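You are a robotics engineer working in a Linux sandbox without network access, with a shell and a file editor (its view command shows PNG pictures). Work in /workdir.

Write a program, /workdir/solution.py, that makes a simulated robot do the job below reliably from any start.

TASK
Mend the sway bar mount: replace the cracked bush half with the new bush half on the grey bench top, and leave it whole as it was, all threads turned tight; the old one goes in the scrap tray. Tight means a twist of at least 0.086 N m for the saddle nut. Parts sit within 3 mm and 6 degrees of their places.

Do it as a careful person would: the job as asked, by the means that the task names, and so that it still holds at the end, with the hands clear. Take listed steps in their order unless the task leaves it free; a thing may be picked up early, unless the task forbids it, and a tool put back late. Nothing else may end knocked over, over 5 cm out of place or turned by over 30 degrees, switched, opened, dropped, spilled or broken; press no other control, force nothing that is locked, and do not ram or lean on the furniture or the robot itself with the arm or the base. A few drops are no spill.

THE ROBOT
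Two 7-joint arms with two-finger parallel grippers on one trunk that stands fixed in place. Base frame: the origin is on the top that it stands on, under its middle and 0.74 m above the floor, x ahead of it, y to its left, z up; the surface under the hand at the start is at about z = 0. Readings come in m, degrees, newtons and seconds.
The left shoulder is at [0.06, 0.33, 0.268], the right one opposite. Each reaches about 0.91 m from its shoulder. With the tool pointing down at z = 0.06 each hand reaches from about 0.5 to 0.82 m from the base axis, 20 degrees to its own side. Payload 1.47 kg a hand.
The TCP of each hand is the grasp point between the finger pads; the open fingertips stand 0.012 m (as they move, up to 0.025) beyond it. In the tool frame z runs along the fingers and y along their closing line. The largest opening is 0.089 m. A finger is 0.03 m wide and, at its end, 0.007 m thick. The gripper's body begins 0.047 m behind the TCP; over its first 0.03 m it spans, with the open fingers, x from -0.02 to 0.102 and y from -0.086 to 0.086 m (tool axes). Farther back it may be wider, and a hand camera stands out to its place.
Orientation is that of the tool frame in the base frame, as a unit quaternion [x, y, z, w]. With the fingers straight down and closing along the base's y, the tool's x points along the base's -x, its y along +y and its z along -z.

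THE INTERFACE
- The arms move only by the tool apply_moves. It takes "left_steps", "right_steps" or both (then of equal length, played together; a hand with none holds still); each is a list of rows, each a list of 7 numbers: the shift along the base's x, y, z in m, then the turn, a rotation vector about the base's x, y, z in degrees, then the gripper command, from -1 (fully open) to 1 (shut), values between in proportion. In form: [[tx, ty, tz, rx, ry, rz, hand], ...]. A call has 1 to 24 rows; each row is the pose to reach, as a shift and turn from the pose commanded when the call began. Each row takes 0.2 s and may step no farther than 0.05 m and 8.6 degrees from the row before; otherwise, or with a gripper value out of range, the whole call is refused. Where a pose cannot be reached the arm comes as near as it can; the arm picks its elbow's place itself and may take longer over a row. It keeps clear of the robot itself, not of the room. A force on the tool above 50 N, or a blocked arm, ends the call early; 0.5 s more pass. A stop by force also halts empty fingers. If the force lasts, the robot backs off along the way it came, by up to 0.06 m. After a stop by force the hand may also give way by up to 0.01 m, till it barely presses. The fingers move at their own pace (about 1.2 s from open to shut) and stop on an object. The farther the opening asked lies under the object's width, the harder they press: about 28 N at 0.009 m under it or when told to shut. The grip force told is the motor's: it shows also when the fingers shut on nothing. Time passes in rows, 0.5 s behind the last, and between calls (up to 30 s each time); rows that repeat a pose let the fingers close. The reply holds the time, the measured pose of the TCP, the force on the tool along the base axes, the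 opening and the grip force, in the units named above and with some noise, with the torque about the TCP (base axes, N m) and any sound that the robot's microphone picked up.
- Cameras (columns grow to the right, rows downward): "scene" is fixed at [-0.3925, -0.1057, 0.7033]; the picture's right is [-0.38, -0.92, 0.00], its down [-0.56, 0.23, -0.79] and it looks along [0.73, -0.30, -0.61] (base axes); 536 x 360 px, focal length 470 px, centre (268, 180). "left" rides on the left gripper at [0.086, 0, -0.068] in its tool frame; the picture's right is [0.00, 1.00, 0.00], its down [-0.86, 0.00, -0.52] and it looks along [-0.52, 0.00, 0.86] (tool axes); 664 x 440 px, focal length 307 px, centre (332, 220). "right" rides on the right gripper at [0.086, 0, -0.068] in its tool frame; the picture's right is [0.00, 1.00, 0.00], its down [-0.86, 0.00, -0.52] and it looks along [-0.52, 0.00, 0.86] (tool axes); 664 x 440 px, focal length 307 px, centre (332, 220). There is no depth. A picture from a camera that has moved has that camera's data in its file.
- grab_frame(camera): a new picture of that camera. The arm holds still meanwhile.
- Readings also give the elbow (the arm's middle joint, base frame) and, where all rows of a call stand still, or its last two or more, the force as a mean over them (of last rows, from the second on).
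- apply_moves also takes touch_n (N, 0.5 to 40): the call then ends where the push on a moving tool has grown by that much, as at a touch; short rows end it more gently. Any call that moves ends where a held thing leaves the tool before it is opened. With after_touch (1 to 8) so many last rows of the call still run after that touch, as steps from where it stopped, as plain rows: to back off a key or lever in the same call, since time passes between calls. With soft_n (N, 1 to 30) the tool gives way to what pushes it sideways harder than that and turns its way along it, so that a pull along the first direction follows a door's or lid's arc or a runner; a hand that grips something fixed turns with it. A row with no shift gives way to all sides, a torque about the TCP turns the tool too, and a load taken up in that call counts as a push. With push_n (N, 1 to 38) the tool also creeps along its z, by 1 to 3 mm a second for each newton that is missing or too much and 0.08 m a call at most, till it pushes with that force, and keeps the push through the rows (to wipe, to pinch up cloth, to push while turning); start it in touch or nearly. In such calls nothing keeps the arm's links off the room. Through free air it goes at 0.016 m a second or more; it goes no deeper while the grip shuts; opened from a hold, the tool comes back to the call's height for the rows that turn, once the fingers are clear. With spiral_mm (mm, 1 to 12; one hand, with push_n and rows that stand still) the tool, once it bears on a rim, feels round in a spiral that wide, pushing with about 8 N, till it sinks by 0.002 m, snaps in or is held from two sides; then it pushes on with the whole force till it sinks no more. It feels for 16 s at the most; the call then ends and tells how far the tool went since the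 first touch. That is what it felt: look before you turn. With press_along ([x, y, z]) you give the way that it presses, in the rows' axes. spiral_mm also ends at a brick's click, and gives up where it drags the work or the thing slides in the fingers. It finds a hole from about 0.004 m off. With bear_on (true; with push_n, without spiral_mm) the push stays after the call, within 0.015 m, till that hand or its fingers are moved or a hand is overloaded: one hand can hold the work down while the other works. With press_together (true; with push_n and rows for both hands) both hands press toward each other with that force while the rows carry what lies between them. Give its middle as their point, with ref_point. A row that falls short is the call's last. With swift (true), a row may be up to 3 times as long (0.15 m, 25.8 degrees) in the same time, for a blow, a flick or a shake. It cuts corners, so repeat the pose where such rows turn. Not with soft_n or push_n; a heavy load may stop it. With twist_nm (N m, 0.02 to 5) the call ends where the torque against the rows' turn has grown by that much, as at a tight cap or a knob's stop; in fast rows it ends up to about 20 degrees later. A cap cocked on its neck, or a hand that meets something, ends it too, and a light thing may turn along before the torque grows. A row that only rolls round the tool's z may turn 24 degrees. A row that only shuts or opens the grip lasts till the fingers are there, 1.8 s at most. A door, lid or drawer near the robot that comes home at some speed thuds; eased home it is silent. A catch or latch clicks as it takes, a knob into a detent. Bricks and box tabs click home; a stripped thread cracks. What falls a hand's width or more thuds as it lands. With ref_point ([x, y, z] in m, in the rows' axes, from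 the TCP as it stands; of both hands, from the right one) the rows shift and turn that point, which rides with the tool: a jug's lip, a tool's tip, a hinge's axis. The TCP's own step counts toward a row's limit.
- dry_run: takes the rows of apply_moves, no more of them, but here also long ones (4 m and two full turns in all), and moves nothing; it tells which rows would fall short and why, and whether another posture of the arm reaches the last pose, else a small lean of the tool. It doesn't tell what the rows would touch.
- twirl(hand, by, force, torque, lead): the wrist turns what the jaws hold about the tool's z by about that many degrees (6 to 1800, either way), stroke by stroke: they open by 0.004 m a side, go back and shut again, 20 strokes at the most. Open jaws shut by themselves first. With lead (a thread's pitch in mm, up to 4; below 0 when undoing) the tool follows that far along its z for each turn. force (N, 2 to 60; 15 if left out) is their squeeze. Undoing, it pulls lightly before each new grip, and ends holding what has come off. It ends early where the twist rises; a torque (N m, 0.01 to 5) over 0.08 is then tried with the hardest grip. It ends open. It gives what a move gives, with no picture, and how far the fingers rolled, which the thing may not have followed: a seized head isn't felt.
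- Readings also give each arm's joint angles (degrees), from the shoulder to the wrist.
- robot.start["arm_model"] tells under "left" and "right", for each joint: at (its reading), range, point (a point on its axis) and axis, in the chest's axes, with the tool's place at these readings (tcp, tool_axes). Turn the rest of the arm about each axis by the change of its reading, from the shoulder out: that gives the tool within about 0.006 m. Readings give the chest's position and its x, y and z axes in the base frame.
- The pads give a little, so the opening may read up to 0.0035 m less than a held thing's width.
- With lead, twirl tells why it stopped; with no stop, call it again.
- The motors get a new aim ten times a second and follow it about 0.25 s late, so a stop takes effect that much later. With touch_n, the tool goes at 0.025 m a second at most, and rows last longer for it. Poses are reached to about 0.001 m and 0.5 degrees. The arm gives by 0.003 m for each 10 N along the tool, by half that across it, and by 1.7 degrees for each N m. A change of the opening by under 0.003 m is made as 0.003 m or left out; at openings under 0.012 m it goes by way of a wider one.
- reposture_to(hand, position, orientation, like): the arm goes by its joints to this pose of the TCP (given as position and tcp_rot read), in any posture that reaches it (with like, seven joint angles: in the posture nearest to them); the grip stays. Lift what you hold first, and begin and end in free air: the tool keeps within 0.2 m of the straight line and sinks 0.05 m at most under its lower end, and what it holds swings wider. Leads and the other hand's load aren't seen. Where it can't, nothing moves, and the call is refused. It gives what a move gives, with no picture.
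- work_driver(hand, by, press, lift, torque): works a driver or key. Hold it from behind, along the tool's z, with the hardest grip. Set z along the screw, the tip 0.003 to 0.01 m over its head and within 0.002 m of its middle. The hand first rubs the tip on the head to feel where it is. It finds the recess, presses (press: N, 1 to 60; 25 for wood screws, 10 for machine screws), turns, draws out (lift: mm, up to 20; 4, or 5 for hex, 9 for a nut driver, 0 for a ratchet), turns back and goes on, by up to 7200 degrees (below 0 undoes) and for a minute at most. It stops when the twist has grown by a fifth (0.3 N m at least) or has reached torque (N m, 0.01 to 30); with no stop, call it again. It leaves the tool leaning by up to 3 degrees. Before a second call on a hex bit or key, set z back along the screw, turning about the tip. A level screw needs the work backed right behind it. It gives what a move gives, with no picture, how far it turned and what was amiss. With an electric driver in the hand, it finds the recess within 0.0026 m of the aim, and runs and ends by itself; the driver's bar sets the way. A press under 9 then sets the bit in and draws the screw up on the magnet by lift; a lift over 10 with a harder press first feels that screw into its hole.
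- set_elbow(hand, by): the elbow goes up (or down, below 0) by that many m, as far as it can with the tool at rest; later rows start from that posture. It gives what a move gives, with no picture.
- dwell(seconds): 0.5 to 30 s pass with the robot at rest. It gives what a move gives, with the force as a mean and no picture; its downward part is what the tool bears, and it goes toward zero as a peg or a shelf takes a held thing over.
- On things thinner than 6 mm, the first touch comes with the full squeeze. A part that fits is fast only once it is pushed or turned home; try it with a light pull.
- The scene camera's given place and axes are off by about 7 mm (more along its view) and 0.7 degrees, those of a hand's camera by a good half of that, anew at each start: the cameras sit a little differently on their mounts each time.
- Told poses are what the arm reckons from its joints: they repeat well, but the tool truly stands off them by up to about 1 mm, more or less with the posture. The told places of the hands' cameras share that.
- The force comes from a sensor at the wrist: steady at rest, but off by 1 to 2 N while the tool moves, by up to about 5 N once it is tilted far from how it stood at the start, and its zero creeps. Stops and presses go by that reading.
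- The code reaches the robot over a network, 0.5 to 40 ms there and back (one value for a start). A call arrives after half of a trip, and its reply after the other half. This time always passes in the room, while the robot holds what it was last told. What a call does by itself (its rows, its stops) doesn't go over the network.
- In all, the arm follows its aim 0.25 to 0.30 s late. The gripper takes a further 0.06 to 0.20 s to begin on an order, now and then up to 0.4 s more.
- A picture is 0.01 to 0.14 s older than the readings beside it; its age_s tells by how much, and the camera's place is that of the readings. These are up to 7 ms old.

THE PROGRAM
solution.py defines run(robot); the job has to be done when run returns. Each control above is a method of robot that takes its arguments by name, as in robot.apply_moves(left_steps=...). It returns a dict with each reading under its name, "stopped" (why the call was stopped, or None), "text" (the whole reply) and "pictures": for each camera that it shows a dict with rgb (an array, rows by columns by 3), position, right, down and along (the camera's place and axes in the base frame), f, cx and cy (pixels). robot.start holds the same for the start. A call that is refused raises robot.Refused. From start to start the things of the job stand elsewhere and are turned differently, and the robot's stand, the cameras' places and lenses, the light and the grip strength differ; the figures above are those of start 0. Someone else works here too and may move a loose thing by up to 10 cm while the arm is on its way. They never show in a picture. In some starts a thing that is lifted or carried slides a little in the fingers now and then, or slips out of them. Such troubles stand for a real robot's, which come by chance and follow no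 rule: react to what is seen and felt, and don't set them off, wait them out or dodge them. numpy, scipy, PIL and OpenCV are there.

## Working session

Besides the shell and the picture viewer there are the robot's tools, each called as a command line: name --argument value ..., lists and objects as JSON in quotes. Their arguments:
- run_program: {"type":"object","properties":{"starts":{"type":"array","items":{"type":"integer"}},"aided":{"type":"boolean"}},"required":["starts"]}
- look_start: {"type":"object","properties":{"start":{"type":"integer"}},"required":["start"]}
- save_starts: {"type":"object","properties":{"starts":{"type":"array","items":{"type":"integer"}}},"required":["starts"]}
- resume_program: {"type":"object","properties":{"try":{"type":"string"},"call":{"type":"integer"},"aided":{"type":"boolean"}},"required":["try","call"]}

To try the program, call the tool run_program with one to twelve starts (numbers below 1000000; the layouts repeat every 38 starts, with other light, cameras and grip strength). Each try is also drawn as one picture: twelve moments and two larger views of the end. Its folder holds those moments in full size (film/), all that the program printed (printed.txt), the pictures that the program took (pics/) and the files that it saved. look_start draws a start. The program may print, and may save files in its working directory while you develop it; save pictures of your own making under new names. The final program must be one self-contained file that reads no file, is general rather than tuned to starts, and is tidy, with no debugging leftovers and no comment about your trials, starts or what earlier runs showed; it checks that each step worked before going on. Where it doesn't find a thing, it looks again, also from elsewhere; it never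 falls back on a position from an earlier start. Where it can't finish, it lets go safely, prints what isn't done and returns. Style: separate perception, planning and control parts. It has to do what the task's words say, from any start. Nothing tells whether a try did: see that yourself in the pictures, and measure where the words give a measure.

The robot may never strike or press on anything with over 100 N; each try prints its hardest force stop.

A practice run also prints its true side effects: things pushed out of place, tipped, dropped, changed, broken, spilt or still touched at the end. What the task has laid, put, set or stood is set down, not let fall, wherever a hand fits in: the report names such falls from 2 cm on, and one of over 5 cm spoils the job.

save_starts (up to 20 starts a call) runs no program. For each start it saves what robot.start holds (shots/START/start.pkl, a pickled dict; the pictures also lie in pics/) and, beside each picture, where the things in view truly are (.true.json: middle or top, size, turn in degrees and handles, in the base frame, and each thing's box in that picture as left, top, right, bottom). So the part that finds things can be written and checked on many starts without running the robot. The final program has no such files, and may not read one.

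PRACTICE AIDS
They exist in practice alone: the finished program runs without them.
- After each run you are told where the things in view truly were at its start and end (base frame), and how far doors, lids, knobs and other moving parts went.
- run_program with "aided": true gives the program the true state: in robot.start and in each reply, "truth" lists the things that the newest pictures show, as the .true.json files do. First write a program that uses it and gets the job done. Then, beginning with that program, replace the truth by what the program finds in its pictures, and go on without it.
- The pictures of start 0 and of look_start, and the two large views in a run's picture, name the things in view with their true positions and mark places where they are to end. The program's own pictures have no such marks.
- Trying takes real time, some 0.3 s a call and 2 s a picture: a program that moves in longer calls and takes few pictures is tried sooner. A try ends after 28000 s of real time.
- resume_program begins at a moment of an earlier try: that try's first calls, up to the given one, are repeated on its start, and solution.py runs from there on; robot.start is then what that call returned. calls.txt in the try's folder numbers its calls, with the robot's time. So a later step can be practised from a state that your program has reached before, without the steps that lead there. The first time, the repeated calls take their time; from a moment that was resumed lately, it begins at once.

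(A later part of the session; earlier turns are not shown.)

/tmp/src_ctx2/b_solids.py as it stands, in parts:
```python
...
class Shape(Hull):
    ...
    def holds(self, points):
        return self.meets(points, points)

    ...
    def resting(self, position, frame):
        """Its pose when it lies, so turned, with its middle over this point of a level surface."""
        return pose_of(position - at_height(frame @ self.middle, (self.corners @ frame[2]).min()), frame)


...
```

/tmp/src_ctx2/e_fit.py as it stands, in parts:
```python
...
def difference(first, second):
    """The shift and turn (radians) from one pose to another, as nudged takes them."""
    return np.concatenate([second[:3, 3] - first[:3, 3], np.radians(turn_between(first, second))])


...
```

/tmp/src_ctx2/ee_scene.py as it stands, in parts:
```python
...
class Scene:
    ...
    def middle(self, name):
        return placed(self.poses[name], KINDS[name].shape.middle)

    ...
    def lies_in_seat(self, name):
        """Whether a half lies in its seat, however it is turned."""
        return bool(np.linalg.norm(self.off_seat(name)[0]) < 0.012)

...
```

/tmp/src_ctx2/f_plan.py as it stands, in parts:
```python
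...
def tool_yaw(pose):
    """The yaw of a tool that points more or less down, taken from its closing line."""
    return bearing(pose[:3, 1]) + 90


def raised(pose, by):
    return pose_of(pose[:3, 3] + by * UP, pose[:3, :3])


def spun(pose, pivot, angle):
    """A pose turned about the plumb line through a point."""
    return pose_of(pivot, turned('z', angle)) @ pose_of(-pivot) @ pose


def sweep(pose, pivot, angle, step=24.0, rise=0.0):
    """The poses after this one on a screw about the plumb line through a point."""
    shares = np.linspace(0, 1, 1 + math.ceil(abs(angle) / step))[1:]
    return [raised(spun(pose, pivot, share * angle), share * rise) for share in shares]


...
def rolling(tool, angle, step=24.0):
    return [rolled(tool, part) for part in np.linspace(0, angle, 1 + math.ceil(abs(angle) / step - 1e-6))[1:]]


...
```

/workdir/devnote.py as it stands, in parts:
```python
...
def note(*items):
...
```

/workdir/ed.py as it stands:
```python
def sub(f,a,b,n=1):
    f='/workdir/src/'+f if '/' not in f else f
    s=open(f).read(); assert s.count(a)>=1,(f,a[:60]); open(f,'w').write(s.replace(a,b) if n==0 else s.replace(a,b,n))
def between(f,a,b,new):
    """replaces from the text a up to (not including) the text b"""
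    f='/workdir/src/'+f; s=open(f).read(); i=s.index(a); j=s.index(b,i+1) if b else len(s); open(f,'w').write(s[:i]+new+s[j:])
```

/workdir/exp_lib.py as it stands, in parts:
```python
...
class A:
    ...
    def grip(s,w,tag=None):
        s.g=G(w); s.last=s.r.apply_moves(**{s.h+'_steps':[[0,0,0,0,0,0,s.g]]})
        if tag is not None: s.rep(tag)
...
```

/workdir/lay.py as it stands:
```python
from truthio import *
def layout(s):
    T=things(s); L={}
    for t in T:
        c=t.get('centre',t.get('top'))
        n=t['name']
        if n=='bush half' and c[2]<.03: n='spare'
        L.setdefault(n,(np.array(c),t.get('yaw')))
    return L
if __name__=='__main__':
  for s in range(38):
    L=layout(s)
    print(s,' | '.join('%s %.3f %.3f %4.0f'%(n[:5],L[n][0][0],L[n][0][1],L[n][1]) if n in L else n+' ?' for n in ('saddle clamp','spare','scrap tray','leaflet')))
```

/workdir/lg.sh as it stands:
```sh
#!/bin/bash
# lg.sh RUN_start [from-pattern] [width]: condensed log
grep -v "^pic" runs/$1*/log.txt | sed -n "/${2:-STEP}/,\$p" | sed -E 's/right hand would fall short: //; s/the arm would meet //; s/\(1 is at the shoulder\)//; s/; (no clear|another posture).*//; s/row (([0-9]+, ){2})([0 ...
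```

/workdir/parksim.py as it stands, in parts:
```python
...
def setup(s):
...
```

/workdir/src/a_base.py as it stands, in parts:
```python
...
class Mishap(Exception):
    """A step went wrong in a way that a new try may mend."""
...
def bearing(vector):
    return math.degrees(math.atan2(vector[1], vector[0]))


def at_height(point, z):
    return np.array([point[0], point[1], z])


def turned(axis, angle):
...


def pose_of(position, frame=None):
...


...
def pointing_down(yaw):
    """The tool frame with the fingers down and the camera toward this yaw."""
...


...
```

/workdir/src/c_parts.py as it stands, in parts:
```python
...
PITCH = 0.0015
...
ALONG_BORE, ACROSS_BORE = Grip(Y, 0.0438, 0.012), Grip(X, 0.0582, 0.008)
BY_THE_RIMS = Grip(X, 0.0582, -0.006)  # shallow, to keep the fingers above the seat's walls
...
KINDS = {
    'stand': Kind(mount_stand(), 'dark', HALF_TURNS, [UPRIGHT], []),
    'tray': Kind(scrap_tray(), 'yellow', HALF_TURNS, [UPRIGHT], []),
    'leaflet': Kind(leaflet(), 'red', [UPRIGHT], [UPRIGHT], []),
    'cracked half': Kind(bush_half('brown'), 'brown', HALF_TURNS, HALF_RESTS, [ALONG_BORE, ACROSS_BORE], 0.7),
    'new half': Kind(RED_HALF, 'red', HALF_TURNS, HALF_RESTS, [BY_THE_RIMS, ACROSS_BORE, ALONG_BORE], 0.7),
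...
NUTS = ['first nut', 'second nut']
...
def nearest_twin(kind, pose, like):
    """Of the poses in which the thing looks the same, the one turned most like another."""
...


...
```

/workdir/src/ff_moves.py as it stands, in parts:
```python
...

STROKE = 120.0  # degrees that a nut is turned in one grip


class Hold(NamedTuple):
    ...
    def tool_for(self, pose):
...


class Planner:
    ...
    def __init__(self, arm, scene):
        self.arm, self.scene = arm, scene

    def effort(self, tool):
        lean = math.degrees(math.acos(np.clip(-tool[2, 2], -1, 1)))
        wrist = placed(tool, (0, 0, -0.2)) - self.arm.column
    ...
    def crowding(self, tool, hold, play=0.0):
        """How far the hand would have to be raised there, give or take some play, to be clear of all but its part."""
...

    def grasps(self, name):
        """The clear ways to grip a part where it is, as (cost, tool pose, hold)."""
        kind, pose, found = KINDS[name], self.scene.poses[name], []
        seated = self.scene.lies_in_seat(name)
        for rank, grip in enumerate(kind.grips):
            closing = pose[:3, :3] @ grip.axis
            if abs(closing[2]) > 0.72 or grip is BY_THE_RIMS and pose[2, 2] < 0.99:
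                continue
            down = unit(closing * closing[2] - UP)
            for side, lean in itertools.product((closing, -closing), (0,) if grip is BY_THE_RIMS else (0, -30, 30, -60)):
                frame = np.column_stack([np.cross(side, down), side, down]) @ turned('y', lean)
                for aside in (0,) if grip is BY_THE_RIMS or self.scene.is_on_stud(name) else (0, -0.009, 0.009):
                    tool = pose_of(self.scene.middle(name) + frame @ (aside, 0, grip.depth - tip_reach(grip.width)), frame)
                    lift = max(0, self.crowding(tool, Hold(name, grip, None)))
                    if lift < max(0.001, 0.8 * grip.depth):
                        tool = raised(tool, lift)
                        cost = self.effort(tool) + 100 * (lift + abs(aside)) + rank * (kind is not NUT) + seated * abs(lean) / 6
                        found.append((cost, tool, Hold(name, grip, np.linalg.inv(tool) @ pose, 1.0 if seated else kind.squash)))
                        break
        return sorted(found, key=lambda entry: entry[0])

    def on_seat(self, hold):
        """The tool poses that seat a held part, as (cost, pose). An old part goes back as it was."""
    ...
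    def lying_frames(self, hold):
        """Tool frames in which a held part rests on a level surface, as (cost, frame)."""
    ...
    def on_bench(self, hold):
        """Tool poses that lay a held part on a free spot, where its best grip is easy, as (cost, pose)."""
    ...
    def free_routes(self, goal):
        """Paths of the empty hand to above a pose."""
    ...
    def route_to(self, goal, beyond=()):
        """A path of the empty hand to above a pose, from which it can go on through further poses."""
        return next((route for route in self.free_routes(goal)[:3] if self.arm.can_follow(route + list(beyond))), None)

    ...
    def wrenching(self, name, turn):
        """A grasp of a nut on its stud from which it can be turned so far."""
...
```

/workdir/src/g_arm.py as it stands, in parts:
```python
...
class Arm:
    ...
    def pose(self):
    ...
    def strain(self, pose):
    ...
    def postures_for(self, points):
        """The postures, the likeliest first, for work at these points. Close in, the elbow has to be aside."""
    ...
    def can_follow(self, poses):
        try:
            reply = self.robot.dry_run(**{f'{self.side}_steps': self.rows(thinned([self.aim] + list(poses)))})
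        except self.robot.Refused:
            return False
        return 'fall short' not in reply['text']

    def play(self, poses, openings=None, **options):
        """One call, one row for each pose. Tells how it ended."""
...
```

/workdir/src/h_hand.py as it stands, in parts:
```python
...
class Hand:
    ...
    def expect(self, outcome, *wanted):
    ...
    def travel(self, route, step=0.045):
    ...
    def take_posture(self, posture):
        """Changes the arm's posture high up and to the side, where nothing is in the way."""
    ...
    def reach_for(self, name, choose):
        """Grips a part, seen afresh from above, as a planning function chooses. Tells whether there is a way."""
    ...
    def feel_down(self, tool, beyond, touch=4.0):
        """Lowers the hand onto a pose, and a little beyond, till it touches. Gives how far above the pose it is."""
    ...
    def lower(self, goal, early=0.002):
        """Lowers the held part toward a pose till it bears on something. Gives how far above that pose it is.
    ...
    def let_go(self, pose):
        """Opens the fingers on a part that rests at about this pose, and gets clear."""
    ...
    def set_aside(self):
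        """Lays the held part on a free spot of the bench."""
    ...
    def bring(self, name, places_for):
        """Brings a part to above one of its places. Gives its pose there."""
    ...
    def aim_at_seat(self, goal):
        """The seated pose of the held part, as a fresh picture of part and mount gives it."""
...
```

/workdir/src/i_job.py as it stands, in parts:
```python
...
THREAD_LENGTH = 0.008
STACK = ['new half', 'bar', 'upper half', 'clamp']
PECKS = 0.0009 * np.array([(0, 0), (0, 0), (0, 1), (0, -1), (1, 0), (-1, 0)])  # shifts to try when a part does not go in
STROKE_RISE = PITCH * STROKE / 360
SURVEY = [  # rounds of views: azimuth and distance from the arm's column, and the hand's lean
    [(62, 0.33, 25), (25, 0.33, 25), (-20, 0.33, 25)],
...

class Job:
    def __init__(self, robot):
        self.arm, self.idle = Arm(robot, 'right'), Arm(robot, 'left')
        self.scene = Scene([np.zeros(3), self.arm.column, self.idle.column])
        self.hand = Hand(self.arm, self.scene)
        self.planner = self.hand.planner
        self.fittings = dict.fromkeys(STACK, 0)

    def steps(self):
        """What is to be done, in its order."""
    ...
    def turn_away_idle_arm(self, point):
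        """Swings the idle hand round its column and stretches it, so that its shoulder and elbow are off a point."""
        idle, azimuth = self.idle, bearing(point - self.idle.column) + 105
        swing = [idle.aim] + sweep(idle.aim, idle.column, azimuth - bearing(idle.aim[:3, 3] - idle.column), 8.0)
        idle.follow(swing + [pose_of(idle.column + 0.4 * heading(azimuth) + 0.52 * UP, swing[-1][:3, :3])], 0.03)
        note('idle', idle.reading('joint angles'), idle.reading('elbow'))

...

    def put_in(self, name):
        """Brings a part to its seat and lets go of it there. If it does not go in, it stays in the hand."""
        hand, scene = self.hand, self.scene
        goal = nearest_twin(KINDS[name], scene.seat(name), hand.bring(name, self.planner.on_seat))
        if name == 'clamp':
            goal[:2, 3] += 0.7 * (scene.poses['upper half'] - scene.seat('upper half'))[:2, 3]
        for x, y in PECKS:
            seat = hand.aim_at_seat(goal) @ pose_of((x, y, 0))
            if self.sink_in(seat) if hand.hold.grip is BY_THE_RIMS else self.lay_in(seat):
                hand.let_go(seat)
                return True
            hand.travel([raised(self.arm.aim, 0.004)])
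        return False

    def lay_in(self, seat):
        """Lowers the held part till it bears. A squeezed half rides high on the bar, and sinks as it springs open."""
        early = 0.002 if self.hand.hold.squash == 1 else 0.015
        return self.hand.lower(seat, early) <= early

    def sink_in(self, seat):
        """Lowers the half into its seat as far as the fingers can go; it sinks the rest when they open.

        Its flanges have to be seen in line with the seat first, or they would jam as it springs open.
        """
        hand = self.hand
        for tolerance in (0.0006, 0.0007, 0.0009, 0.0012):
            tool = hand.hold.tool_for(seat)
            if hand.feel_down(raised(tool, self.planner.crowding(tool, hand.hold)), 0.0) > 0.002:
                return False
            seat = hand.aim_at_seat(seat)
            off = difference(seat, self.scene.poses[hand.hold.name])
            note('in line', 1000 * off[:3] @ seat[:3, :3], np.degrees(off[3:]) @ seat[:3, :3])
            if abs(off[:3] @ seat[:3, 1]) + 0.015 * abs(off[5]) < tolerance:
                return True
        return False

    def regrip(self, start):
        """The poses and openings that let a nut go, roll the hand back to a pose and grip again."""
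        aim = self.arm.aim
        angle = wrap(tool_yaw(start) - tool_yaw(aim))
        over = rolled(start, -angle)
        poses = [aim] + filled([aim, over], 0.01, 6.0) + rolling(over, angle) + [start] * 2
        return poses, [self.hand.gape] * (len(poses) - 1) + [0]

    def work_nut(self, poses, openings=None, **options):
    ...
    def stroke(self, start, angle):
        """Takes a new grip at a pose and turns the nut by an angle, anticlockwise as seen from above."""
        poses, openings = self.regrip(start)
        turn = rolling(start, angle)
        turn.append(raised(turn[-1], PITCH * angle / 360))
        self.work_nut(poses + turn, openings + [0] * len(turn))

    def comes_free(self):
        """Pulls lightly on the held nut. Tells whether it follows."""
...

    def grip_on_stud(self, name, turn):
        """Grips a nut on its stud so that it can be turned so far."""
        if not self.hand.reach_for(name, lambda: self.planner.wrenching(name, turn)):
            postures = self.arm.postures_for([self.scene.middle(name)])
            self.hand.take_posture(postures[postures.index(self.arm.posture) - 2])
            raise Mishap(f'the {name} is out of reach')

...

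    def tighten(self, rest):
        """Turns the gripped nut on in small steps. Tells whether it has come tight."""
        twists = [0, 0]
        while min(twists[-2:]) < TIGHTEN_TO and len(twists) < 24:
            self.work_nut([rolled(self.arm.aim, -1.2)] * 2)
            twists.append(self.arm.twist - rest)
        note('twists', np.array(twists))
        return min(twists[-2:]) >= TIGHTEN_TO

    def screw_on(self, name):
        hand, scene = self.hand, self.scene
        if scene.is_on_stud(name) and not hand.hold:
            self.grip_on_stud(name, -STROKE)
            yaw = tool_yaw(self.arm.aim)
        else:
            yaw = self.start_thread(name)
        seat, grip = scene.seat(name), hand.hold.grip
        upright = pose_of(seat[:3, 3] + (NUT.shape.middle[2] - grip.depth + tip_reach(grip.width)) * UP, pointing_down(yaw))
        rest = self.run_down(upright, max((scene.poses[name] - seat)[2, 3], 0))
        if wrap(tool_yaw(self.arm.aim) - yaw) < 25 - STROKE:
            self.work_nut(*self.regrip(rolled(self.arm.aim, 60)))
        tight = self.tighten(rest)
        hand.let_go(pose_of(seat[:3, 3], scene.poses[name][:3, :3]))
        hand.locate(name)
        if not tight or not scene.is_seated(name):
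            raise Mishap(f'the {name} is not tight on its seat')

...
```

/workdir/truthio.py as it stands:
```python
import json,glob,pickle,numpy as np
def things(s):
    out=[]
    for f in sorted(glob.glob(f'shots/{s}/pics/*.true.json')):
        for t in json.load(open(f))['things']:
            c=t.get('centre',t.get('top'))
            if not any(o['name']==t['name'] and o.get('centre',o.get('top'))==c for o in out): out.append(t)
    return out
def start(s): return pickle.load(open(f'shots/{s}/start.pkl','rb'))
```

```bash
cd /workdir && python3 - <<'P'
from parksim import *
arm,sc,pl=setup(12)
for c,t,h in pl.grasps('new half'):
    print(round(c,2),t[:3,3].round(3),t[:3,2].round(2),round(arm.strain(t)),h.grip.width,h.grip.depth,len(pl.on_bench(h)),len(pl.on_seat(h)))
tool=pose_of(sc.middle('new half'),pointing_down(43)@turned('y',30)); print(pl.crowding(raised(tool,.015),Hold('new half',ACROSS_BORE,None)))
P
cat kin.py | head -50
```

```text
2.87 [ 0.015 -0.206  0.042] [ 0.  0. -1.] -67 0.0582 -0.006 5 0
3.13 [ 0.011 -0.202  0.029] [ 0.34 -0.37 -0.87] 22 0.0438 0.012 5 0
3.38 [ 0.02  -0.201  0.026] [-0.37 -0.34 -0.87] 116 0.0582 0.008 0 0
3.87 [ 0.015 -0.206  0.028] [ 0.  0. -1.] -67 0.0582 0.008 5 0
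3.9 [ 0.015 -0.206  0.042] [ 0.  0. -1.] 113 0.0582 -0.006 5 0
4.39 [ 0.015 -0.206  0.026] [ 0.  0. -1.] 23 0.0438 0.012 5 0
4.51 [ 0.01  -0.211  0.026] [ 0.37  0.34 -0.87] -70 0.0582 0.008 0 0
4.9 [ 0.015 -0.206  0.028] [ 0.  0. -1.] 113 0.0582 0.008 5 0
5.42 [ 0.01  -0.211  0.026] [ 0.37  0.34 -0.87] 110 0.0582 0.008 0 0
6.15 [ 0.011 -0.202  0.029] [ 0.34 -0.37 -0.87] -158 0.0438 0.012 5 0
7.36 [ 0.015 -0.206  0.026] [ 0.  0. -1.] -157 0.0438 0.012 5 0
13.26 [ 0.019 -0.21   0.029] [-0.34  0.37 -0.87] 24 0.0438 0.012 5 0
16.19 [ 0.019 -0.21   0.029] [-0.34  0.37 -0.87] -156 0.0438 0.012 5 0
-0.0028783452694643562
class Kinematics:
    """Forward and inverse kinematics of one arm, from the model that the robot tells."""

    def __init__(self, model, chest):
        self.q0 = np.radians(model['at'])
        self.limits = np.radians(model['range'])
        self.points = np.array(model['point']) + chest
        axes = np.array(model['axis'])
        self.axes = axes / np.linalg.norm(axes, axis=1)[:, None]
        self.tcp = np.array(model['tcp']) + chest
        self.tool = Rot.from_matrix(np.array(model['tool_axes']).T).as_matrix()
        self.shoulder = self.points[0]

    def forward(self, q):
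        """Joint points, joint axes, TCP and tool frame for rows of joint angles (radians)."""
        q = np.atleast_2d(q)
        R = np.broadcast_to(np.eye(3), (len(q), 3, 3))
        t = np.zeros((len(q), 3))
        points, axes = [], []
        for j in range(7):
            point = R @ self.points[j] + t
            points.append(point)
            axes.append(R @ self.axes[j])
            R = R @ Rot.from_rotvec(np.outer(q[:, j] - self.q0[j], self.axes[j])).as_matrix()
            t = point - R @ self.points[j]
        return np.stack(points, 1), np.stack(axes, 1), R @ self.tcp + t, R @ self.tool

    def inverse(self, q, position, frame, steps=25):
        """Damped least squares from each row of q; returns the angles and which rows arrived."""
        q = np.array(np.atleast_2d(q), float)
        for step in range(steps + 1):
            points, axes, tcp, tool = self.forward(q)
            turn = Rot.from_matrix(frame @ tool.transpose(0, 2, 1)).as_rotvec()
            error = np.hstack([position - tcp, 0.2 * turn])
            if step == steps:
                break
            J = np.concatenate([np.cross(axes, tcp[:, None] - points), 0.2 * axes], 2)
            gram = J.transpose(0, 2, 1) @ J + 1e-4 * np.eye(6)
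            change = (J @ np.linalg.solve(gram, error[..., None]))[..., 0]
            q += change * np.minimum(1, 0.5 / (np.abs(change).max(1) + 1e-9))[:, None]
        middle = self.limits.mean(1)
        q = middle + (q - middle + np.pi) % (2 * np.pi) - np.pi
        return q, np.linalg.norm(error, axis=1) < 5e-4

    def margin(self, q):
        """How far each row is from the joints' ends, in degrees."""
        return np.degrees(np.minimum(q - self.limits[:, 0], self.limits[:, 1] - q))
```

```bash
cd /workdir && python3 - <<'P'
from parksim import *
arm,sc,pl=setup(12)
st=pickle.load(open('runs/037_start12/state9.pkl','rb')); sc.poses=st['poses']; print(sc.poses['new half'].round(4))
for c,t,h in pl.grasps('new half'):
    print(round(c,2),t[:3,3].round(3),t[:3,2].round(2),round(arm.strain(t)),h.grip.width,h.grip.depth,len(pl.on_bench(h)),len(pl.on_seat(h)),[round(c,1) for c,_ in pl.lying_frames(h)[:1]])
    if t[2,2]>-.9:
        f=pl.lying_frames(h)[0][1]; pose=KINDS['new half'].shape.resting(np.array([.4,-.4,0]),f@h.pose[:3,:3]); print('   ',f[:,2].round(2),pl.crowding(h.tool_for(pose),h), pl.crowding(t,h))
P
```

```text
[[-6.959e-01 -7.181e-01 -0.000e+00  1.330e-02]
 [ 7.181e-01 -6.959e-01 -0.000e+00 -2.139e-01]
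 [ 0.000e+00 -1.000e-04  1.000e+00  2.870e-02]
 [ 0.000e+00  0.000e+00  0.000e+00  1.000e+00]]
3.13 [ 0.009 -0.21   0.029] [ 0.35 -0.36 -0.87] 21 0.0438 0.012 0 0 [np.float64(0.3)]
    [-0.5   0.   -0.87] 0.0010178459373014915 0.0009827927075506272
3.36 [ 0.018 -0.209  0.026] [-0.36 -0.35 -0.87] 115 0.0582 0.008 0 0 [np.float64(0.3)]
    [-0.    0.5  -0.87] 0.0024707399821295353 0.0024343688191877638
3.57 [ 0.013 -0.214  0.042] [-0.  0. -1.] -68 0.0582 -0.006 5 2 [np.float64(0.0)]
4.55 [ 0.013 -0.214  0.042] [-0.  0. -1.] 112 0.0582 -0.006 5 2 [np.float64(0.0)]
4.57 [ 0.013 -0.214  0.028] [-0.  0. -1.] -68 0.0582 0.008 5 0 [np.float64(0.0)]
4.83 [ 0.009 -0.219  0.026] [ 0.36  0.35 -0.87] -71 0.0582 0.008 0 0 [np.float64(0.3)]
    [ 0.   -0.5  -0.87] 0.0024699380144794173 0.0024343688191877638
5.06 [ 0.013 -0.214  0.026] [ 0.  0. -1.] 22 0.0438 0.012 5 0 [np.float64(0.0)]
5.55 [ 0.013 -0.214  0.028] [-0.  0. -1.] 112 0.0582 0.008 5 0 [np.float64(0.0)]
5.69 [ 0.009 -0.219  0.026] [ 0.36  0.35 -0.87] 109 0.0582 0.008 0 0 [np.float64(0.3)]
    [ 0.   -0.5  -0.87] 0.0024699380144794173 0.0024343688191877638
6.18 [ 0.009 -0.21   0.029] [ 0.35 -0.36 -0.87] -159 0.0438 0.012 0 0 [np.float64(0.3)]
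    [-0.5   0.   -0.87] 0.0010178459373014915 0.0009827927075506272
8.07 [ 0.013 -0.214  0.026] [ 0.  0. -1.] -158 0.0438 0.012 5 0 [np.float64(0.0)]
13.81 [ 0.017 -0.218  0.029] [-0.35  0.36 -0.87] 23 0.0438 0.012 0 0 [np.float64(0.3)]
    [ 0.5   0.   -0.87] 0.0010177435841767831 0.0009827927075506272
16.78 [ 0.017 -0.218  0.029] [-0.35  0.36 -0.87] -157 0.0438 0.012 0 0 [np.float64(0.3)]
    [ 0.5   0.   -0.87] 0.0010177435841767831 0.0009827927075506272
```

```bash
cd /workdir && python3 - <<'P'
from ed import *
sub('ff_moves.py',"""        seated = self.scene.lies_in_seat(name)
""","""        seated = self.scene.lies_in_seat(name)
        squash = 1.0 if seated else kind.squash
""")
sub('ff_moves.py',"Hold(name, grip, None)))","Hold(name, grip, None, squash)))")
sub('ff_moves.py',"np.linalg.inv(tool) @ pose, 1.0 if seated else kind.squash)))","np.linalg.inv(tool) @ pose, squash)))")
sub('ff_moves.py',"STROKE = 120.0  # degrees that a nut is turned in one grip\n","LONG_STROKE, SHORT_STROKE = 120, 60  # degrees that a nut is turned in one grip\n")
sub('ff_moves.py',"""        self.arm, self.scene = arm, scene

    def effort""","""        self.arm, self.scene = arm, scene
        self.stroke = LONG_STROKE

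    def effort""")
sub('ff_moves.py',"-STROKE","-self.stroke",0)
sub('ff_moves.py',"self.free_routes(goal)[:3]","self.free_routes(goal)")
sub('i_job.py',"bearing(point - self.idle.column) + 105","bearing(point - self.idle.column) + 215")
sub('i_job.py',"STROKE_RISE = PITCH * STROKE / 360\n","")
between('i_job.py','    def grip_on_stud(self','    def tighten(self','''    def grip_on_stud(self, name, way):
        """Grips a nut on its stud so that it can be turned one way: by short strokes where room is scarce."""
        planner = self.planner
        for planner.stroke in (LONG_STROKE, SHORT_STROKE):
            if self.hand.reach_for(name, lambda: planner.wrenching(name, way * planner.stroke)):
                return
        postures = self.arm.postures_for([self.scene.middle(name)])
        self.hand.take_posture(postures[postures.index(self.arm.posture) - 2])
        raise Mishap(f'the {name} is out of reach')

    def unscrew(self, name):
        self.grip_on_stud(name, 1)
        start, stroke = self.arm.aim, self.planner.stroke
        self.strokes[name] = stroke
        for _ in range(0, 8 * 360, stroke):
            self.stroke(start, stroke)
            start = raised(start, travel_of(stroke))
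            if (self.scene.poses[name] - self.scene.seat(name))[2, 3] > THREAD_LENGTH - 0.0015 and self.comes_free():
                return
        raise Mishap(f'the {name} does not come off')

    def start_thread(self, name):
        """Sets a nut on its stud and turns it till it holds. Gives the hand's yaw before that turn."""
        hand, arm = self.hand, self.arm
        stroke = self.planner.stroke = self.strokes[name]
        seat = hand.aim_at_seat(hand.bring(name, self.planner.on_seat))
        rise = hand.lower(seat, THREAD_LENGTH + 0.002)
        if abs(rise - THREAD_LENGTH) < 0.004:
            start = raised(arm.aim, -0.0008)
            turn = sweep(start, seat[:3, 3], -stroke, 8.0, -travel_of(stroke))
            hand.expect(arm.play([start] + turn + turn[-1:]))
            if not self.comes_free():
                self.scene.poses[name] = raised(spun(seat, seat[:3, 3], -stroke), THREAD_LENGTH - travel_of(stroke))
                return tool_yaw(start)
        hand.set_aside()
        raise Mishap(f'the {name} did not take the thread')

    def run_down(self, upright, rise):
        """Turns the gripped nut down from this far above its seat till it bears. Gives the twist's zero."""
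        stroke = self.planner.stroke
        while rise > 0.002:
            self.stroke(raised(upright, rise), -stroke)
            note('stroke', rise * 1000, self.arm.twist, self.arm.force)
            rise -= travel_of(stroke)
        for _ in range(0, 4 * 360, stroke):
            self.work_nut(*self.regrip(raised(upright, rise)))
            rest = self.arm.twist
            outcome = self.work_nut(rolling(self.arm.aim, -stroke, 8.0), twist_nm=0.06)
            note('stroke', outcome, rise * 1000, rest, self.arm.twist, self.arm.force)
            if outcome == 'twist':
                break
            rise = max(rise - travel_of(stroke), 0)
        return rest

''')
sub('i_job.py',"self.grip_on_stud(name, -STROKE)","self.grip_on_stud(name, -1)")
sub('i_job.py',"< 25 - STROKE:","< 15 - self.planner.stroke:")
sub('i_job.py',"PITCH * angle / 360","travel_of(angle)")
sub('i_job.py',"""        self.fittings = dict.fromkeys(STACK, 0)
""","""        self.fittings = dict.fromkeys(STACK, 0)
        self.strokes = dict.fromkeys(NUTS, LONG_STROKE)
""")
sub('i_job.py',"""class Job:
""","""def travel_of(turn):
    \"\"\"How far a nut goes along its stud in a turn of so many degrees.\"\"\"
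    return PITCH * turn / 360


class Job:
""")
P
grep -n "STROKE\b" src/*.py | grep -v "LONG_STROKE\|SHORT_STROKE"; python3 resume.py 037_start12 9 10
```

```text
2066 lines
037_start12 call 161
```

resume_program --try "037_start12" --call 161

```text
start 12: the program ran to its end; ended at 418 s after 83 calls; force stops 0; side effects: none; picture: runs/038_start12/film.png
truly, at the start (base frame, m): bush half middle [0.015, -0.206, 0.014], turned 133.0 degrees; bar stub middle [0.17, 0.07, 0.048], turned -90.0 degrees; bush half middle [0.17, 0.07, 0.063], turned -90.0 degrees; saddle clamp middle [0.17, 0.07, 0.066], turned -90.0 degrees; saddle nut middle [0.17, 0.136, 0.061], turned -90.0 degrees; saddle nut middle [0.17, 0.004, 0.061], turned -90.0 degrees; tray top [0.185, -0.115, 0.004], turned -174.0 degrees; leaflet middle [0.502, 0.159, 0.133], turned -89.0 degrees; scrap tray middle [0.185, -0.115, 0.015], turned -174.0 degrees
truly, at the end (base frame, m): bush half middle [0.171, 0.07, 0.034], turned 90.0 degrees; bar stub middle [0.306, 0.114, 0.023], turned -120.0 degrees; bush half middle [0.41, -0.186, 0.014], turned -80.0 degrees; saddle clamp middle [0.319, -0.14, 0.017], turned -80.0 degrees; saddle nut middle [0.29, 0.047, 0.007], turned 165.0 degrees; saddle nut middle [0.274, -0.011, 0.007], turned -180.0 degrees; cracked bush half middle [0.182, -0.121, 0.018], turned -120.0 degrees; tray top [0.185, -0.114, 0.004], turned -174.0 degrees; scrap tray middle [0.185, -0.114, 0.015], turned -174.0 degrees; leaflet middle [0.502, 0.159, 0.133], turned -89.0 degrees
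The mount is mended.
```

```bash
cd /workdir && ./lg.sh 038_start12 "STEP fit the new" 130 | head -40
```

```text
STEP fit the new half 332.2 9
no: [0.0133, -0.2139, 0.0417] -68 row 2, 3, ..7 (row 2: joint 2, 4 at its end ; short by 0.031 m and 9.0 degrees
no: [0.0133, -0.2139, 0.0417] 112 row 2, 3, ..9 (row 2: joint 2, 4 at its end ; short by 0.031 m and 14.0 degrees
posture elbow left [-133.6, -26.7, 73.5, 94.3, -154.5, -93.4, 89.6]
no: [0.0133, -0.2139, 0.0417] 52 row 1, 2, ..15 (row 1: the robot's body; short by 0.046 m and 4.0 degrees
no: [0.0133, -0.2139, 0.0417] -128 row 1, 3, ..15 (row 1: the robot's body; short by 0.054 m and 11.0 degrees
no: [0.0181, -0.2093, 0.0289] 55 row 1, 2, ..15 (row 1: the robot's body; short by 0.047 m and 5.0 degrees
no: [0.281, -0.2801, 0.0289] -3 row 14, 15, ..24 (row 14: the robot's body; short by 0.024 m and 16.0 degrees
new half [ 0.0145 -0.2059  0.0286] y133.3 t0.0 e0.87 c0.98 n171 s0.91
no: [0.2822, -0.2871, 0.029] -1 row 9, 10, ..17 (row 9: the robot's body; short by 0.007 m and 4.0 degrees
new half [ 0.0142 -0.2056  0.0286] y133.2 t0.0 e0.86 c0.94 n171 s0.89
grip new half 0.0467 24.7 [1.8, -0.9, 4.9] 55.6304 [1.3, 0.2, 2.1]
no: [0.2815, -0.2879, 0.031] -1 row 8, 9, ..12 (row 8: the robot's body; short by 0.025 m and 15.0 degrees
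held new half [ 0.2852 -0.2786  0.0369] y-20.6 t5.9 e0.80 c0.99 n137 s0.86 0.0465 [1.1, -0.1, 2.7, -2.1, -106.3, 3.1]
down touch [0.6, -0.1, 0.7] [0.6, -0.1, 0.4]
new half [ 0.2846 -0.2809  0.0286] y-20.0 t0.0 e0.87 c0.99 n136 s0.91
posture elbow left [44.2, 29.5, -108.0, 94.6, -151.6, -94.9, 86.3]
new half [ 0.285  -0.281   0.0284] y-20.0 t0.0 e0.87 c1.00 n186 s0.91
grip new half 0.042 24.5 [-0.1, -0.2, 3.4] -2.243 [0.4, 0.1, 2.0]
held new half [0.1696 0.0702 0.1021] y89.7 t0.1 e0.77 c0.97 n124 s0.83 0.0415 [0.0, -0.1, -0.1, -1.6, 3.3, 2.7]
stand [0.1696 0.0705 0.    ] y-90.1 t0.1 e0.65 c1.00 n390 s0.77
offset [-0.0, 0.4, -0.0, 0.3, -0.5, -0.8]
down done [-0.3753, 0.044, -0.2211] [0.3, -0.3, -0.2]
held new half [0.1693 0.0701 0.0593] y89.7 t0.3 e0.78 c0.96 n125 s0.84 0.0415 [0.0, -0.0, -0.0, 0.6, 2.6, -1.5]
stand [ 1.70e-01  7.02e-02 -1.00e-04] y-90.1 t0.1 e0.60 c0.99 n314 s0.73
offset [0.3, 0.1, -0.2, 0.4, -1.2, -0.6]
in line [-0.4, 0.6, 10.8] [0.4023, 0.1728, -0.1829]
down done [-0.7, 0.0, -0.0] [0.32, -0.34, -0.34]
held new half [0.1693 0.0703 0.0596] y89.8 t0.3 e0.76 c0.96 n132 s0.83 0.0415 [0.0, -0.0, -0.0, 1.0, 1.2, -1.3]
stand [ 1.70e-01  7.03e-02 -1.00e-04] y-90.1 t0.1 e0.60 c0.99 n326 s0.73
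offset [0.3, 0.2, -0.1, 0.3, -1.3, -0.4]
in line [-0.4, 0.9, 11.2] [0.5313, 0.231, -0.066]
down done [-0.8, -0.2, -0.3] [0.55, -0.34, -0.36]
held new half [0.1697 0.0705 0.0595] y89.7 t0.3 e0.79 c0.96 n124 s0.85 0.0415 [-0.0, 0.0, -0.0, 0.4, 1.0, 1.3]
stand [ 1.701e-01  7.050e-02 -1.000e-04] y-90.1 t0.1 e0.59 c0.99 n327 s0.72
offset [0.4, 0.4, -0.2, 0.2, -1.4, -0.4]
in line [-0.6, 0.8, 11.2] [0.1743, 0.3733, -0.1029]
measured new half [0.1703 0.071  0.0484] y89.8 t0.6 e0.85 c1.00 n364 s0.90 [-1.1, 0.7, -0.3] [0.2075, 0.4803, -0.1553]
STEP fit the bar 417.6 10
STEP fit the upper half 417.6 11
```

```bash
cd /workdir && python3 - <<'P'
from ed import *
between('i_job.py','    def put_in(self','    def regrip(self','''    def put_in(self, name):
        """Brings a part to its seat and lets go of it there. If it does not go in, it stays in the hand."""
        hand, scene = self.hand, self.scene
        goal = nearest_twin(KINDS[name], scene.seat(name), hand.bring(name, self.planner.on_seat))
        if name == 'clamp':
            goal[:2, 3] += 0.7 * (scene.poses['upper half'] - scene.seat('upper half'))[:2, 3]
        for x, y in PECKS:
            if self.sink_in(goal) if hand.hold.grip is BY_THE_RIMS else self.lay_in(goal @ pose_of((x, y, 0))):
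                hand.let_go(goal)
                return True
            hand.travel([raised(self.arm.aim, 0.004)])
        return False

    def lay_in(self, goal):
        """Lowers the held part till it bears. A squeezed half rides high on the bar, and sinks as it springs open."""
        early = 0.002 if self.hand.hold.squash == 1 else 0.015
        return self.hand.lower(self.hand.aim_at_seat(goal), early) <= early

    def sink_in(self, goal):
        """Lowers the half into its seat as far as the fingers can go; it sinks the rest when they open.

        Its flanges have to be seen in line with the seat first, or they would jam as it springs open.
        """
        hand = self.hand
        seat, lag = hand.aim_at_seat(goal), np.zeros(3)
        for tolerance in (0.0007, 0.0008, 0.001, 0.0013):
            tool = hand.hold.tool_for(seat)
            if hand.feel_down(pose_of(lag) @ raised(tool, self.planner.crowding(tool, hand.hold)), 0.0) > 0.002:
                return False
            seat, lag = hand.aim_at_seat(goal), 0.7 * at_height((self.arm.aim - self.arm.pose)[:3, 3], 0)
            shift, turn = difference(seat, self.scene.poses[hand.hold.name]).reshape(2, 3) @ seat[:3, :3]
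            note('in line', 1000 * shift, np.degrees(turn))
            if abs(shift[1]) + 0.015 * np.linalg.norm(turn[::2]) < tolerance:
                return True
        return False

''')
sub('g_arm.py',"""        except self.robot.Refused:
            return False
        self.aim = self.pose
""","""        except self.robot.Refused as refusal:
            note('refused', posture, refusal)
            return False
        self.aim = self.pose
""")
P
./build.sh devnote.py
```

```text
2052 lines
```

run_program --starts '[27,12,20,35,13,36]'

```text
start 27: the program ran to its end; ended at 841 s after 537 calls; force stops 0; side effects: none; picture: runs/039_start27/film.png
truly, at the start (base frame, m): bush half middle [0.109, -0.007, 0.014], turned -107.0 degrees; bar stub middle [0.17, 0.17, 0.048], turned -90.0 degrees; bush half middle [0.17, 0.17, 0.063], turned -90.0 degrees; saddle clamp middle [0.17, 0.17, 0.066], turned -90.0 degrees; saddle nut middle [0.17, 0.236, 0.061], turned -90.0 degrees; saddle nut middle [0.17, 0.104, 0.061], turned -90.0 degrees; tray top [0.236, -0.177, 0.004], turned -73.0 degrees; leaflet middle [0.464, 0.248, 0.133], turned -79.0 degrees; scrap tray middle [0.236, -0.177, 0.015], turned -73.0 degrees
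truly, at the end (base frame, m): bush half middle [0.17, 0.17, 0.033], turned -90.0 degrees; bar stub middle [0.17, 0.17, 0.047], turned -90.0 degrees; bush half middle [0.17, 0.17, 0.061], turned -90.0 degrees; saddle clamp middle [0.171, 0.17, 0.066], turned -90.0 degrees; saddle nut middle [0.17, 0.236, 0.061], turned -61.0 degrees; saddle nut middle [0.17, 0.104, 0.061], turned -120.0 degrees; cracked bush half middle [0.237, -0.165, 0.018], turned -140.0 degrees; tray top [0.236, -0.177, 0.004], turned -73.0 degrees; leaflet middle [0.464, 0.248, 0.133], turned -79.0 degrees; scrap tray middle [0.236, -0.177, 0.015], turned -73.0 degrees
MISHAP the cracked half is stuck
The mount is mended.

start 12: the program ran to its end; ended at 519 s after 346 calls; force stops 0; side effects: none; picture: runs/039_start12/film.png
truly, at the start (base frame, m): bush half middle [0.015, -0.206, 0.014], turned 133.0 degrees; bar stub middle [0.17, 0.07, 0.048], turned -90.0 degrees; bush half middle [0.17, 0.07, 0.063], turned -90.0 degrees; saddle clamp middle [0.17, 0.07, 0.066], turned -90.0 degrees; saddle nut middle [0.17, 0.136, 0.061], turned -90.0 degrees; saddle nut middle [0.17, 0.004, 0.061], turned -90.0 degrees; tray top [0.185, -0.115, 0.004], turned -174.0 degrees; leaflet middle [0.502, 0.159, 0.133], turned -89.0 degrees; scrap tray middle [0.185, -0.115, 0.015], turned -174.0 degrees
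truly, at the end (base frame, m): bush half middle [0.174, 0.07, 0.035], turned 90.0 degrees; bar stub middle [0.305, 0.114, 0.023], turned -120.0 degrees; bush half middle [0.41, -0.185, 0.014], turned -80.0 degrees; saddle clamp middle [0.32, -0.14, 0.017], turned -80.0 degrees; saddle nut middle [0.291, 0.047, 0.007], turned 172.0 degrees; saddle nut middle [0.274, -0.011, 0.007], turned 179.0 degrees; cracked bush half middle [0.182, -0.121, 0.018], turned -120.0 degrees; tray top [0.185, -0.114, 0.004], turned -174.0 degrees; scrap tray middle [0.185, -0.114, 0.015], turned -174.0 degrees; leaflet middle [0.502, 0.159, 0.133], turned -89.0 degrees
MISHAP the new half does not sit right
MISHAP the new half is stuck
MISHAP the new half is stuck
MISHAP the new half is stuck
MISHAP the new half is stuck
MISHAP the new half is stuck
MISHAP the new half is stuck
MISHAP the new half is stuck
Stopped: the new half is stuck. Not done: fit the new half; fit the bar; fit the upper half; fit the clamp; tighten the first nut; tighten the second nut; check the mount.

start 20: the program ran to its end; ended at 337 s after 144 calls; force stops 0; side effects: none; picture: runs/039_start20/film.png
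truly, at the start (base frame, m): bush half middle [0.018, -0.182, 0.014], turned -31.0 degrees; bar stub middle [0.17, -0.03, 0.048], turned -90.0 degrees; bush half middle [0.17, -0.03, 0.063], turned -90.0 degrees; saddle clamp middle [0.17, -0.03, 0.066], turned -90.0 degrees; saddle nut middle [0.17, 0.036, 0.061], turned -90.0 degrees; saddle nut middle [0.17, -0.096, 0.061], turned -90.0 degrees; tray top [0.256, -0.291, 0.004], turned -95.0 degrees; leaflet middle [0.492, -0.118, 0.133], turned -95.0 degrees; scrap tray middle [0.256, -0.291, 0.015], turned -95.0 degrees
truly, at the end (base frame, m): bush half middle [0.018, -0.182, 0.014], turned -31.0 degrees; bar stub middle [0.17, -0.03, 0.048], turned -90.0 degrees; bush half middle [0.199, 0.124, 0.014], turned -15.0 degrees; saddle clamp middle [0.32, -0.09, 0.017], turned -80.0 degrees; saddle nut middle [0.26, 0.036, 0.007], turned 150.0 degrees; saddle nut middle [0.261, -0.11, 0.007], turned 136.0 degrees; cracked bush half middle [0.17, -0.03, 0.034], turned -90.0 degrees; tray top [0.256, -0.291, 0.004], turned -95.0 degrees; leaflet middle [0.492, -0.118, 0.133], turned -95.0 degrees; scrap tray middle [0.256, -0.291, 0.015], turned -95.0 degrees
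MISHAP it left the fingers
Stopped: there is no place to lay the upper half. Not done: take the upper half off; take the bar off; lay the cracked half in the tray; fit the new half; fit the bar; fit the upper half; fit the clamp; tighten the first nut; tighten the second nut; check the mount.

start 35: the program ran to its end; ended at 847 s after 669 calls; force stops 0; side effects: none; picture: runs/039_start35/film.png
truly, at the start (base frame, m): bush half middle [0.008, -0.116, 0.014], turned 118.0 degrees; bar stub middle [0.17, 0.17, 0.048], turned -90.0 degrees; bush half middle [0.17, 0.17, 0.063], turned -90.0 degrees; saddle clamp middle [0.17, 0.17, 0.066], turned -90.0 degrees; tray top [0.213, -0.09, 0.004], turned -81.0 degrees; leaflet middle [0.474, 0.25, 0.133], turned -82.0 degrees; scrap tray middle [0.213, -0.09, 0.015], turned -81.0 degrees
truly, at the end (base frame, m): bush half middle [0.169, 0.17, 0.034], turned 90.0 degrees; bar stub middle [0.17, 0.17, 0.047], turned -90.0 degrees; bush half middle [0.17, 0.169, 0.061], turned -90.0 degrees; saddle clamp middle [0.17, 0.169, 0.066], turned -90.0 degrees; saddle nut middle [0.17, 0.236, 0.061], turned 121.0 degrees; saddle nut middle [0.17, 0.104, 0.061], turned -63.0 degrees; cracked bush half middle [0.212, -0.092, 0.018], turned -120.0 degrees; tray top [0.214, -0.09, 0.004], turned -81.0 degrees; leaflet middle [0.474, 0.25, 0.133], turned -82.0 degrees; scrap tray middle [0.214, -0.09, 0.015], turned -81.0 degrees
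MISHAP the fingers lost the flats of the first nut
MISHAP the bar does not sit right
MISHAP it left the fingers
The mount is mended.

start 13: the program ran to its end; ended at 767 s after 405 calls; force stops 0; side effects: none; picture: runs/039_start13/film.png
truly, at the start (base frame, m): bush half middle [0.255, -0.464, 0.014], turned -163.0 degrees; bar stub middle [0.212, -0.255, 0.048], turned -45.0 degrees; bush half middle [0.212, -0.255, 0.063], turned -45.0 degrees; saddle clamp middle [0.212, -0.255, 0.066], turned -45.0 degrees; saddle nut middle [0.165, -0.208, 0.061], turned -45.0 degrees; saddle nut middle [0.259, -0.301, 0.061], turned -45.0 degrees; cracked bush half middle [0.212, -0.255, 0.034], turned -45.0 degrees; tray top [0.369, -0.541, 0.004], turned -127.0 degrees; leaflet middle [0.347, -0.081, 0.133], turned -45.0 degrees; scrap tray middle [0.369, -0.541, 0.015], turned -127.0 degrees
truly, at the end (base frame, m): bush half middle [0.211, -0.255, 0.034], turned -45.0 degrees; bar stub middle [0.212, -0.255, 0.047], turned 135.0 degrees; bush half middle [0.213, -0.255, 0.061], turned -45.0 degrees; saddle clamp middle [0.213, -0.255, 0.066], turned -45.0 degrees; saddle nut middle [0.165, -0.208, 0.061], turned 105.0 degrees; saddle nut middle [0.259, -0.301, 0.061], turned -24.0 degrees; cracked bush half middle [0.366, -0.54, 0.018], turned -100.0 degrees; tray top [0.369, -0.541, 0.004], turned -127.0 degrees; leaflet middle [0.347, -0.081, 0.133], turned -45.0 degrees; scrap tray middle [0.369, -0.541, 0.015], turned -127.0 degrees
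MISHAP it left the fingers
MISHAP it left the fingers
The mount is mended.

start 36: the program ran to its end; ended at 776 s after 425 calls; force stops 0; side effects: none; picture: runs/039_start36/film.png
truly, at the start (base frame, m): bush half middle [0.366, -0.348, 0.014], turned -48.0 degrees; bar stub middle [0.212, -0.255, 0.048], turned -45.0 degrees; bush half middle [0.212, -0.255, 0.063], turned -45.0 degrees; saddle clamp middle [0.212, -0.255, 0.066], turned -45.0 degrees; saddle nut middle [0.165, -0.208, 0.061], turned -45.0 degrees; saddle nut middle [0.259, -0.301, 0.061], turned -45.0 degrees; cracked bush half middle [0.212, -0.255, 0.034], turned -45.0 degrees; tray top [0.345, -0.526, 0.004], turned 2.0 degrees; leaflet middle [0.403, -0.128, 0.133], turned -58.0 degrees; scrap tray middle [0.345, -0.526, 0.015], turned 2.0 degrees
truly, at the end (base frame, m): bush half middle [0.212, -0.255, 0.034], turned 135.0 degrees; bar stub middle [0.212, -0.255, 0.047], turned -45.0 degrees; bush half middle [0.212, -0.255, 0.061], turned 135.0 degrees; saddle clamp middle [0.212, -0.255, 0.066], turned -45.0 degrees; saddle nut middle [0.165, -0.208, 0.061], turned 106.0 degrees; saddle nut middle [0.259, -0.301, 0.061], turned -77.0 degrees; cracked bush half middle [0.347, -0.525, 0.018], turned -100.0 degrees; tray top [0.345, -0.526, 0.004], turned 2.0 degrees; leaflet middle [0.403, -0.128, 0.133], turned -58.0 degrees; scrap tray middle [0.345, -0.526, 0.015], turned 2.0 degrees
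MISHAP it left the fingers
The mount is mended.
```

```bash
cd /workdir; ./lg.sh 039_start12 "STEP fit the new" 170 | grep -v "^no:" | head -32; grep -n "^pic\|in line\|measured" runs/039_start12/log.txt | sed -n '/in line/,$p' | head -5; ls runs/039_start12/pics/*.png | wc -l; grep -n "grab_frame" runs/039_start12/calls.txt | sed -n '28,40p'
```

```text
STEP fit the new half 341.6 9
posture elbow left [-133.4, -26.5, 73.5, 94.3, -154.6, -93.3, 89.7]
new half [ 0.0148 -0.2056  0.0286] y133.4 t0.0 e0.87 c0.97 n171 s0.90
new half [ 0.0142 -0.2059  0.0285] y133.2 t0.0 e0.84 c0.93 n171 s0.87
grip new half 0.0488 22.9 [1.2, -0.7, 4.2] 55.5671 [1.7, 0.7, 2.2]
held new half [ 0.2843 -0.28    0.0385] y-19.8 t0.3 e0.79 c1.00 n136 s0.86 0.0465 [0.8, -0.3, -0.0, 2.4, 1.8, -6.0]
down touch [0.2, 0.6, 0.9] [-0.2, -0.4, 0.7]
new half [ 0.2844 -0.2803  0.0286] y-20.5 t0.0 e0.84 c0.99 n171 s0.89
refused elbow right it found no way there; nothing moved
posture elbow left [44.5, 29.5, -107.9, 94.6, -151.7, -94.6, 86.3]
new half [ 0.2845 -0.2806  0.0284] y-20.5 t0.0 e0.87 c1.00 n186 s0.91
grip new half 0.042 23.3 [-0.0, -0.5, 3.3] -2.913 [0.8, -0.2, 1.8]
held new half [0.1691 0.0701 0.0986] y90.4 t2.1 e0.81 c0.97 n136 s0.86 0.042 [0.9, -0.2, 3.1, 0.6, 37.1, -0.8]
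stand [0.1696 0.0703 0.    ] y-89.9 t0.1 e0.66 c0.99 n382 s0.77
offset [-0.0, 0.2, -0.0, 0.0, -0.6, -0.3]
down done [0.179, 0.1142, -0.0958] [0.2, -0.1, -0.4]
held new half [0.1694 0.0705 0.0565] y90.3 t0.3 e0.81 c0.97 n136 s0.86 0.042 [0.2, -0.0, -0.0, 0.5, 0.9, 1.2]
stand [ 1.70e-01  7.04e-02 -1.00e-04] y-89.9 t0.1 e0.61 c0.99 n317 s0.73
offset [0.4, 0.3, -0.1, 0.3, -1.3, -0.8]
in line [0.2, 0.5, 7.9] [-0.0787, -0.1306, 0.2426]
measured new half [0.1737 0.0703 0.0486] y90.3 t0.5 e0.85 c1.00 n364 s0.90 [-0.4, 4.1, -0.1] [0.2423, 0.3933, 0.1425]
MISHAP the new half does not sit right
new half [0.1738 0.0698 0.0487] y90.0 t0.5 e0.85 c0.95 n144 s0.89
grip new half 0.044 27.7 [0.53, -0.25, 0.56] -44.1293 [0.2388, 0.0518, -0.0861]
MISHAP the new half is stuck
new half [0.1737 0.0701 0.0488] y89.9 t0.5 e0.82 c0.95 n143 s0.87
grip new half 0.044 27.8 [0.08, -0.42, 0.54] -44.2412 [0.2925, -0.1696, -0.3492]
MISHAP the new half is stuck
new half [0.1738 0.07   0.0489] y89.8 t0.5 e0.82 c0.95 n143 s0.86
grip new half 0.044 26.9 [2.2, -0.5, 0.7] -44.2798 [0.1701, 0.0357, -0.251]
MISHAP the new half is stuck
new half [0.1737 0.07   0.0489] y89.9 t0.5 e0.84 c0.94 n143 s0.87
140:in line [0.2, 0.5, 7.9] [-0.0787, -0.1306, 0.2426]
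141:pic t=420.3 real=490
142:pic t=423.0 real=493
143:measured new half [0.1737 0.0703 0.0486] y90.3 t0.5 e0.85 c1.00 n364 s0.90 [-0.4, 4.1, -0.1] [0.2423, 0.3933, 0.1425]
145:pic t=425.7 real=495
45
203:203 369.1 s grab_frame
212:212 383.4 s grab_frame
217:217 389.2 s grab_frame
223:223 395.3 s grab_frame
231:231 409.7 s grab_frame
235:235 416.4 s grab_frame
240:240 420.3 s grab_frame
243:243 423.0 s grab_frame
249:249 425.7 s grab_frame
263:263 438.5 s grab_frame
277:277 451.6 s grab_frame
291:291 465.6 s grab_frame
305:305 478.4 s grab_frame
```

```bash
cd /workdir && ls runs/039_start12/pics/*.png | sed -n '32,38p'; ls runs/038_start12/pics/*.png; python3 - <<'P'
import cv2,numpy as np,glob
a=sorted(glob.glob('runs/039_start12/pics/*_right.png')); b=sorted(glob.glob('runs/038_start12/pics/*_right.png'))
print(len(a),len(b))
P
grep -c "^pic" runs/039_start12/log.txt; grep -n "^pic" runs/039_start12/log.txt | cat -n | grep "409.7\|416.4"; grep  "^pic\|^held" runs/038_start12/log.txt | cut -c1-60
```

```text
runs/039_start12/pics/246_right.png
runs/039_start12/pics/251_right.png
runs/039_start12/pics/259_right.png
runs/039_start12/pics/267_right.png
runs/039_start12/pics/272_right.png
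runs/039_start12/pics/277_right.png
runs/039_start12/pics/280_right.png
runs/038_start12/pics/225_right.png
runs/038_start12/pics/231_right.png
runs/038_start12/pics/240_right.png
runs/038_start12/pics/246_right.png
runs/038_start12/pics/253_right.png
runs/038_start12/pics/262_right.png
runs/038_start12/pics/266_right.png
runs/038_start12/pics/269_right.png
runs/038_start12/pics/272_right.png
runs/038_start12/pics/277_right.png
runs/038_start12/pics/280_right.png
43 11
42
    32	131:pic t=409.7 real=479
    33	136:pic t=416.4 real=486
pic t=354.3 real=376
pic t=358.9 real=382
pic t=373.5 real=397
held new half [ 0.2852 -0.2786  0.0369] y-20.6 t5.9 e0.80 c0
pic t=379.5 real=404
pic t=385.5 real=410
pic t=400.1 real=426
held new half [0.1696 0.0702 0.1021] y89.7 t0.1 e0.77 c0.97 
pic t=406.9 real=434
held new half [0.1693 0.0701 0.0593] y89.7 t0.3 e0.78 c0.96 
pic t=408.9 real=437
held new half [0.1693 0.0703 0.0596] y89.8 t0.3 e0.76 c0.96 
pic t=411.0 real=440
held new half [0.1697 0.0705 0.0595] y89.7 t0.3 e0.79 c0.96 
pic t=414.9 real=444
pic t=417.6 real=446
```

```bash
cd /workdir && python3 - <<'P'
import cv2,numpy as np
def c(f): return cv2.resize(cv2.imread(f)[130:370,200:470],None,fx=2,fy=2,interpolation=cv2.INTER_CUBIC)
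A='runs/039_start12/pics/%d_right.png'; B='runs/038_start12/pics/%d_right.png'
cv2.imwrite('/tmp/o.png',np.vstack([np.hstack([c(A%k) for k in (259,267,272)]),np.hstack([c(B%k) for k in (253,262,266)])]))
P
```

```text
(no output)
```

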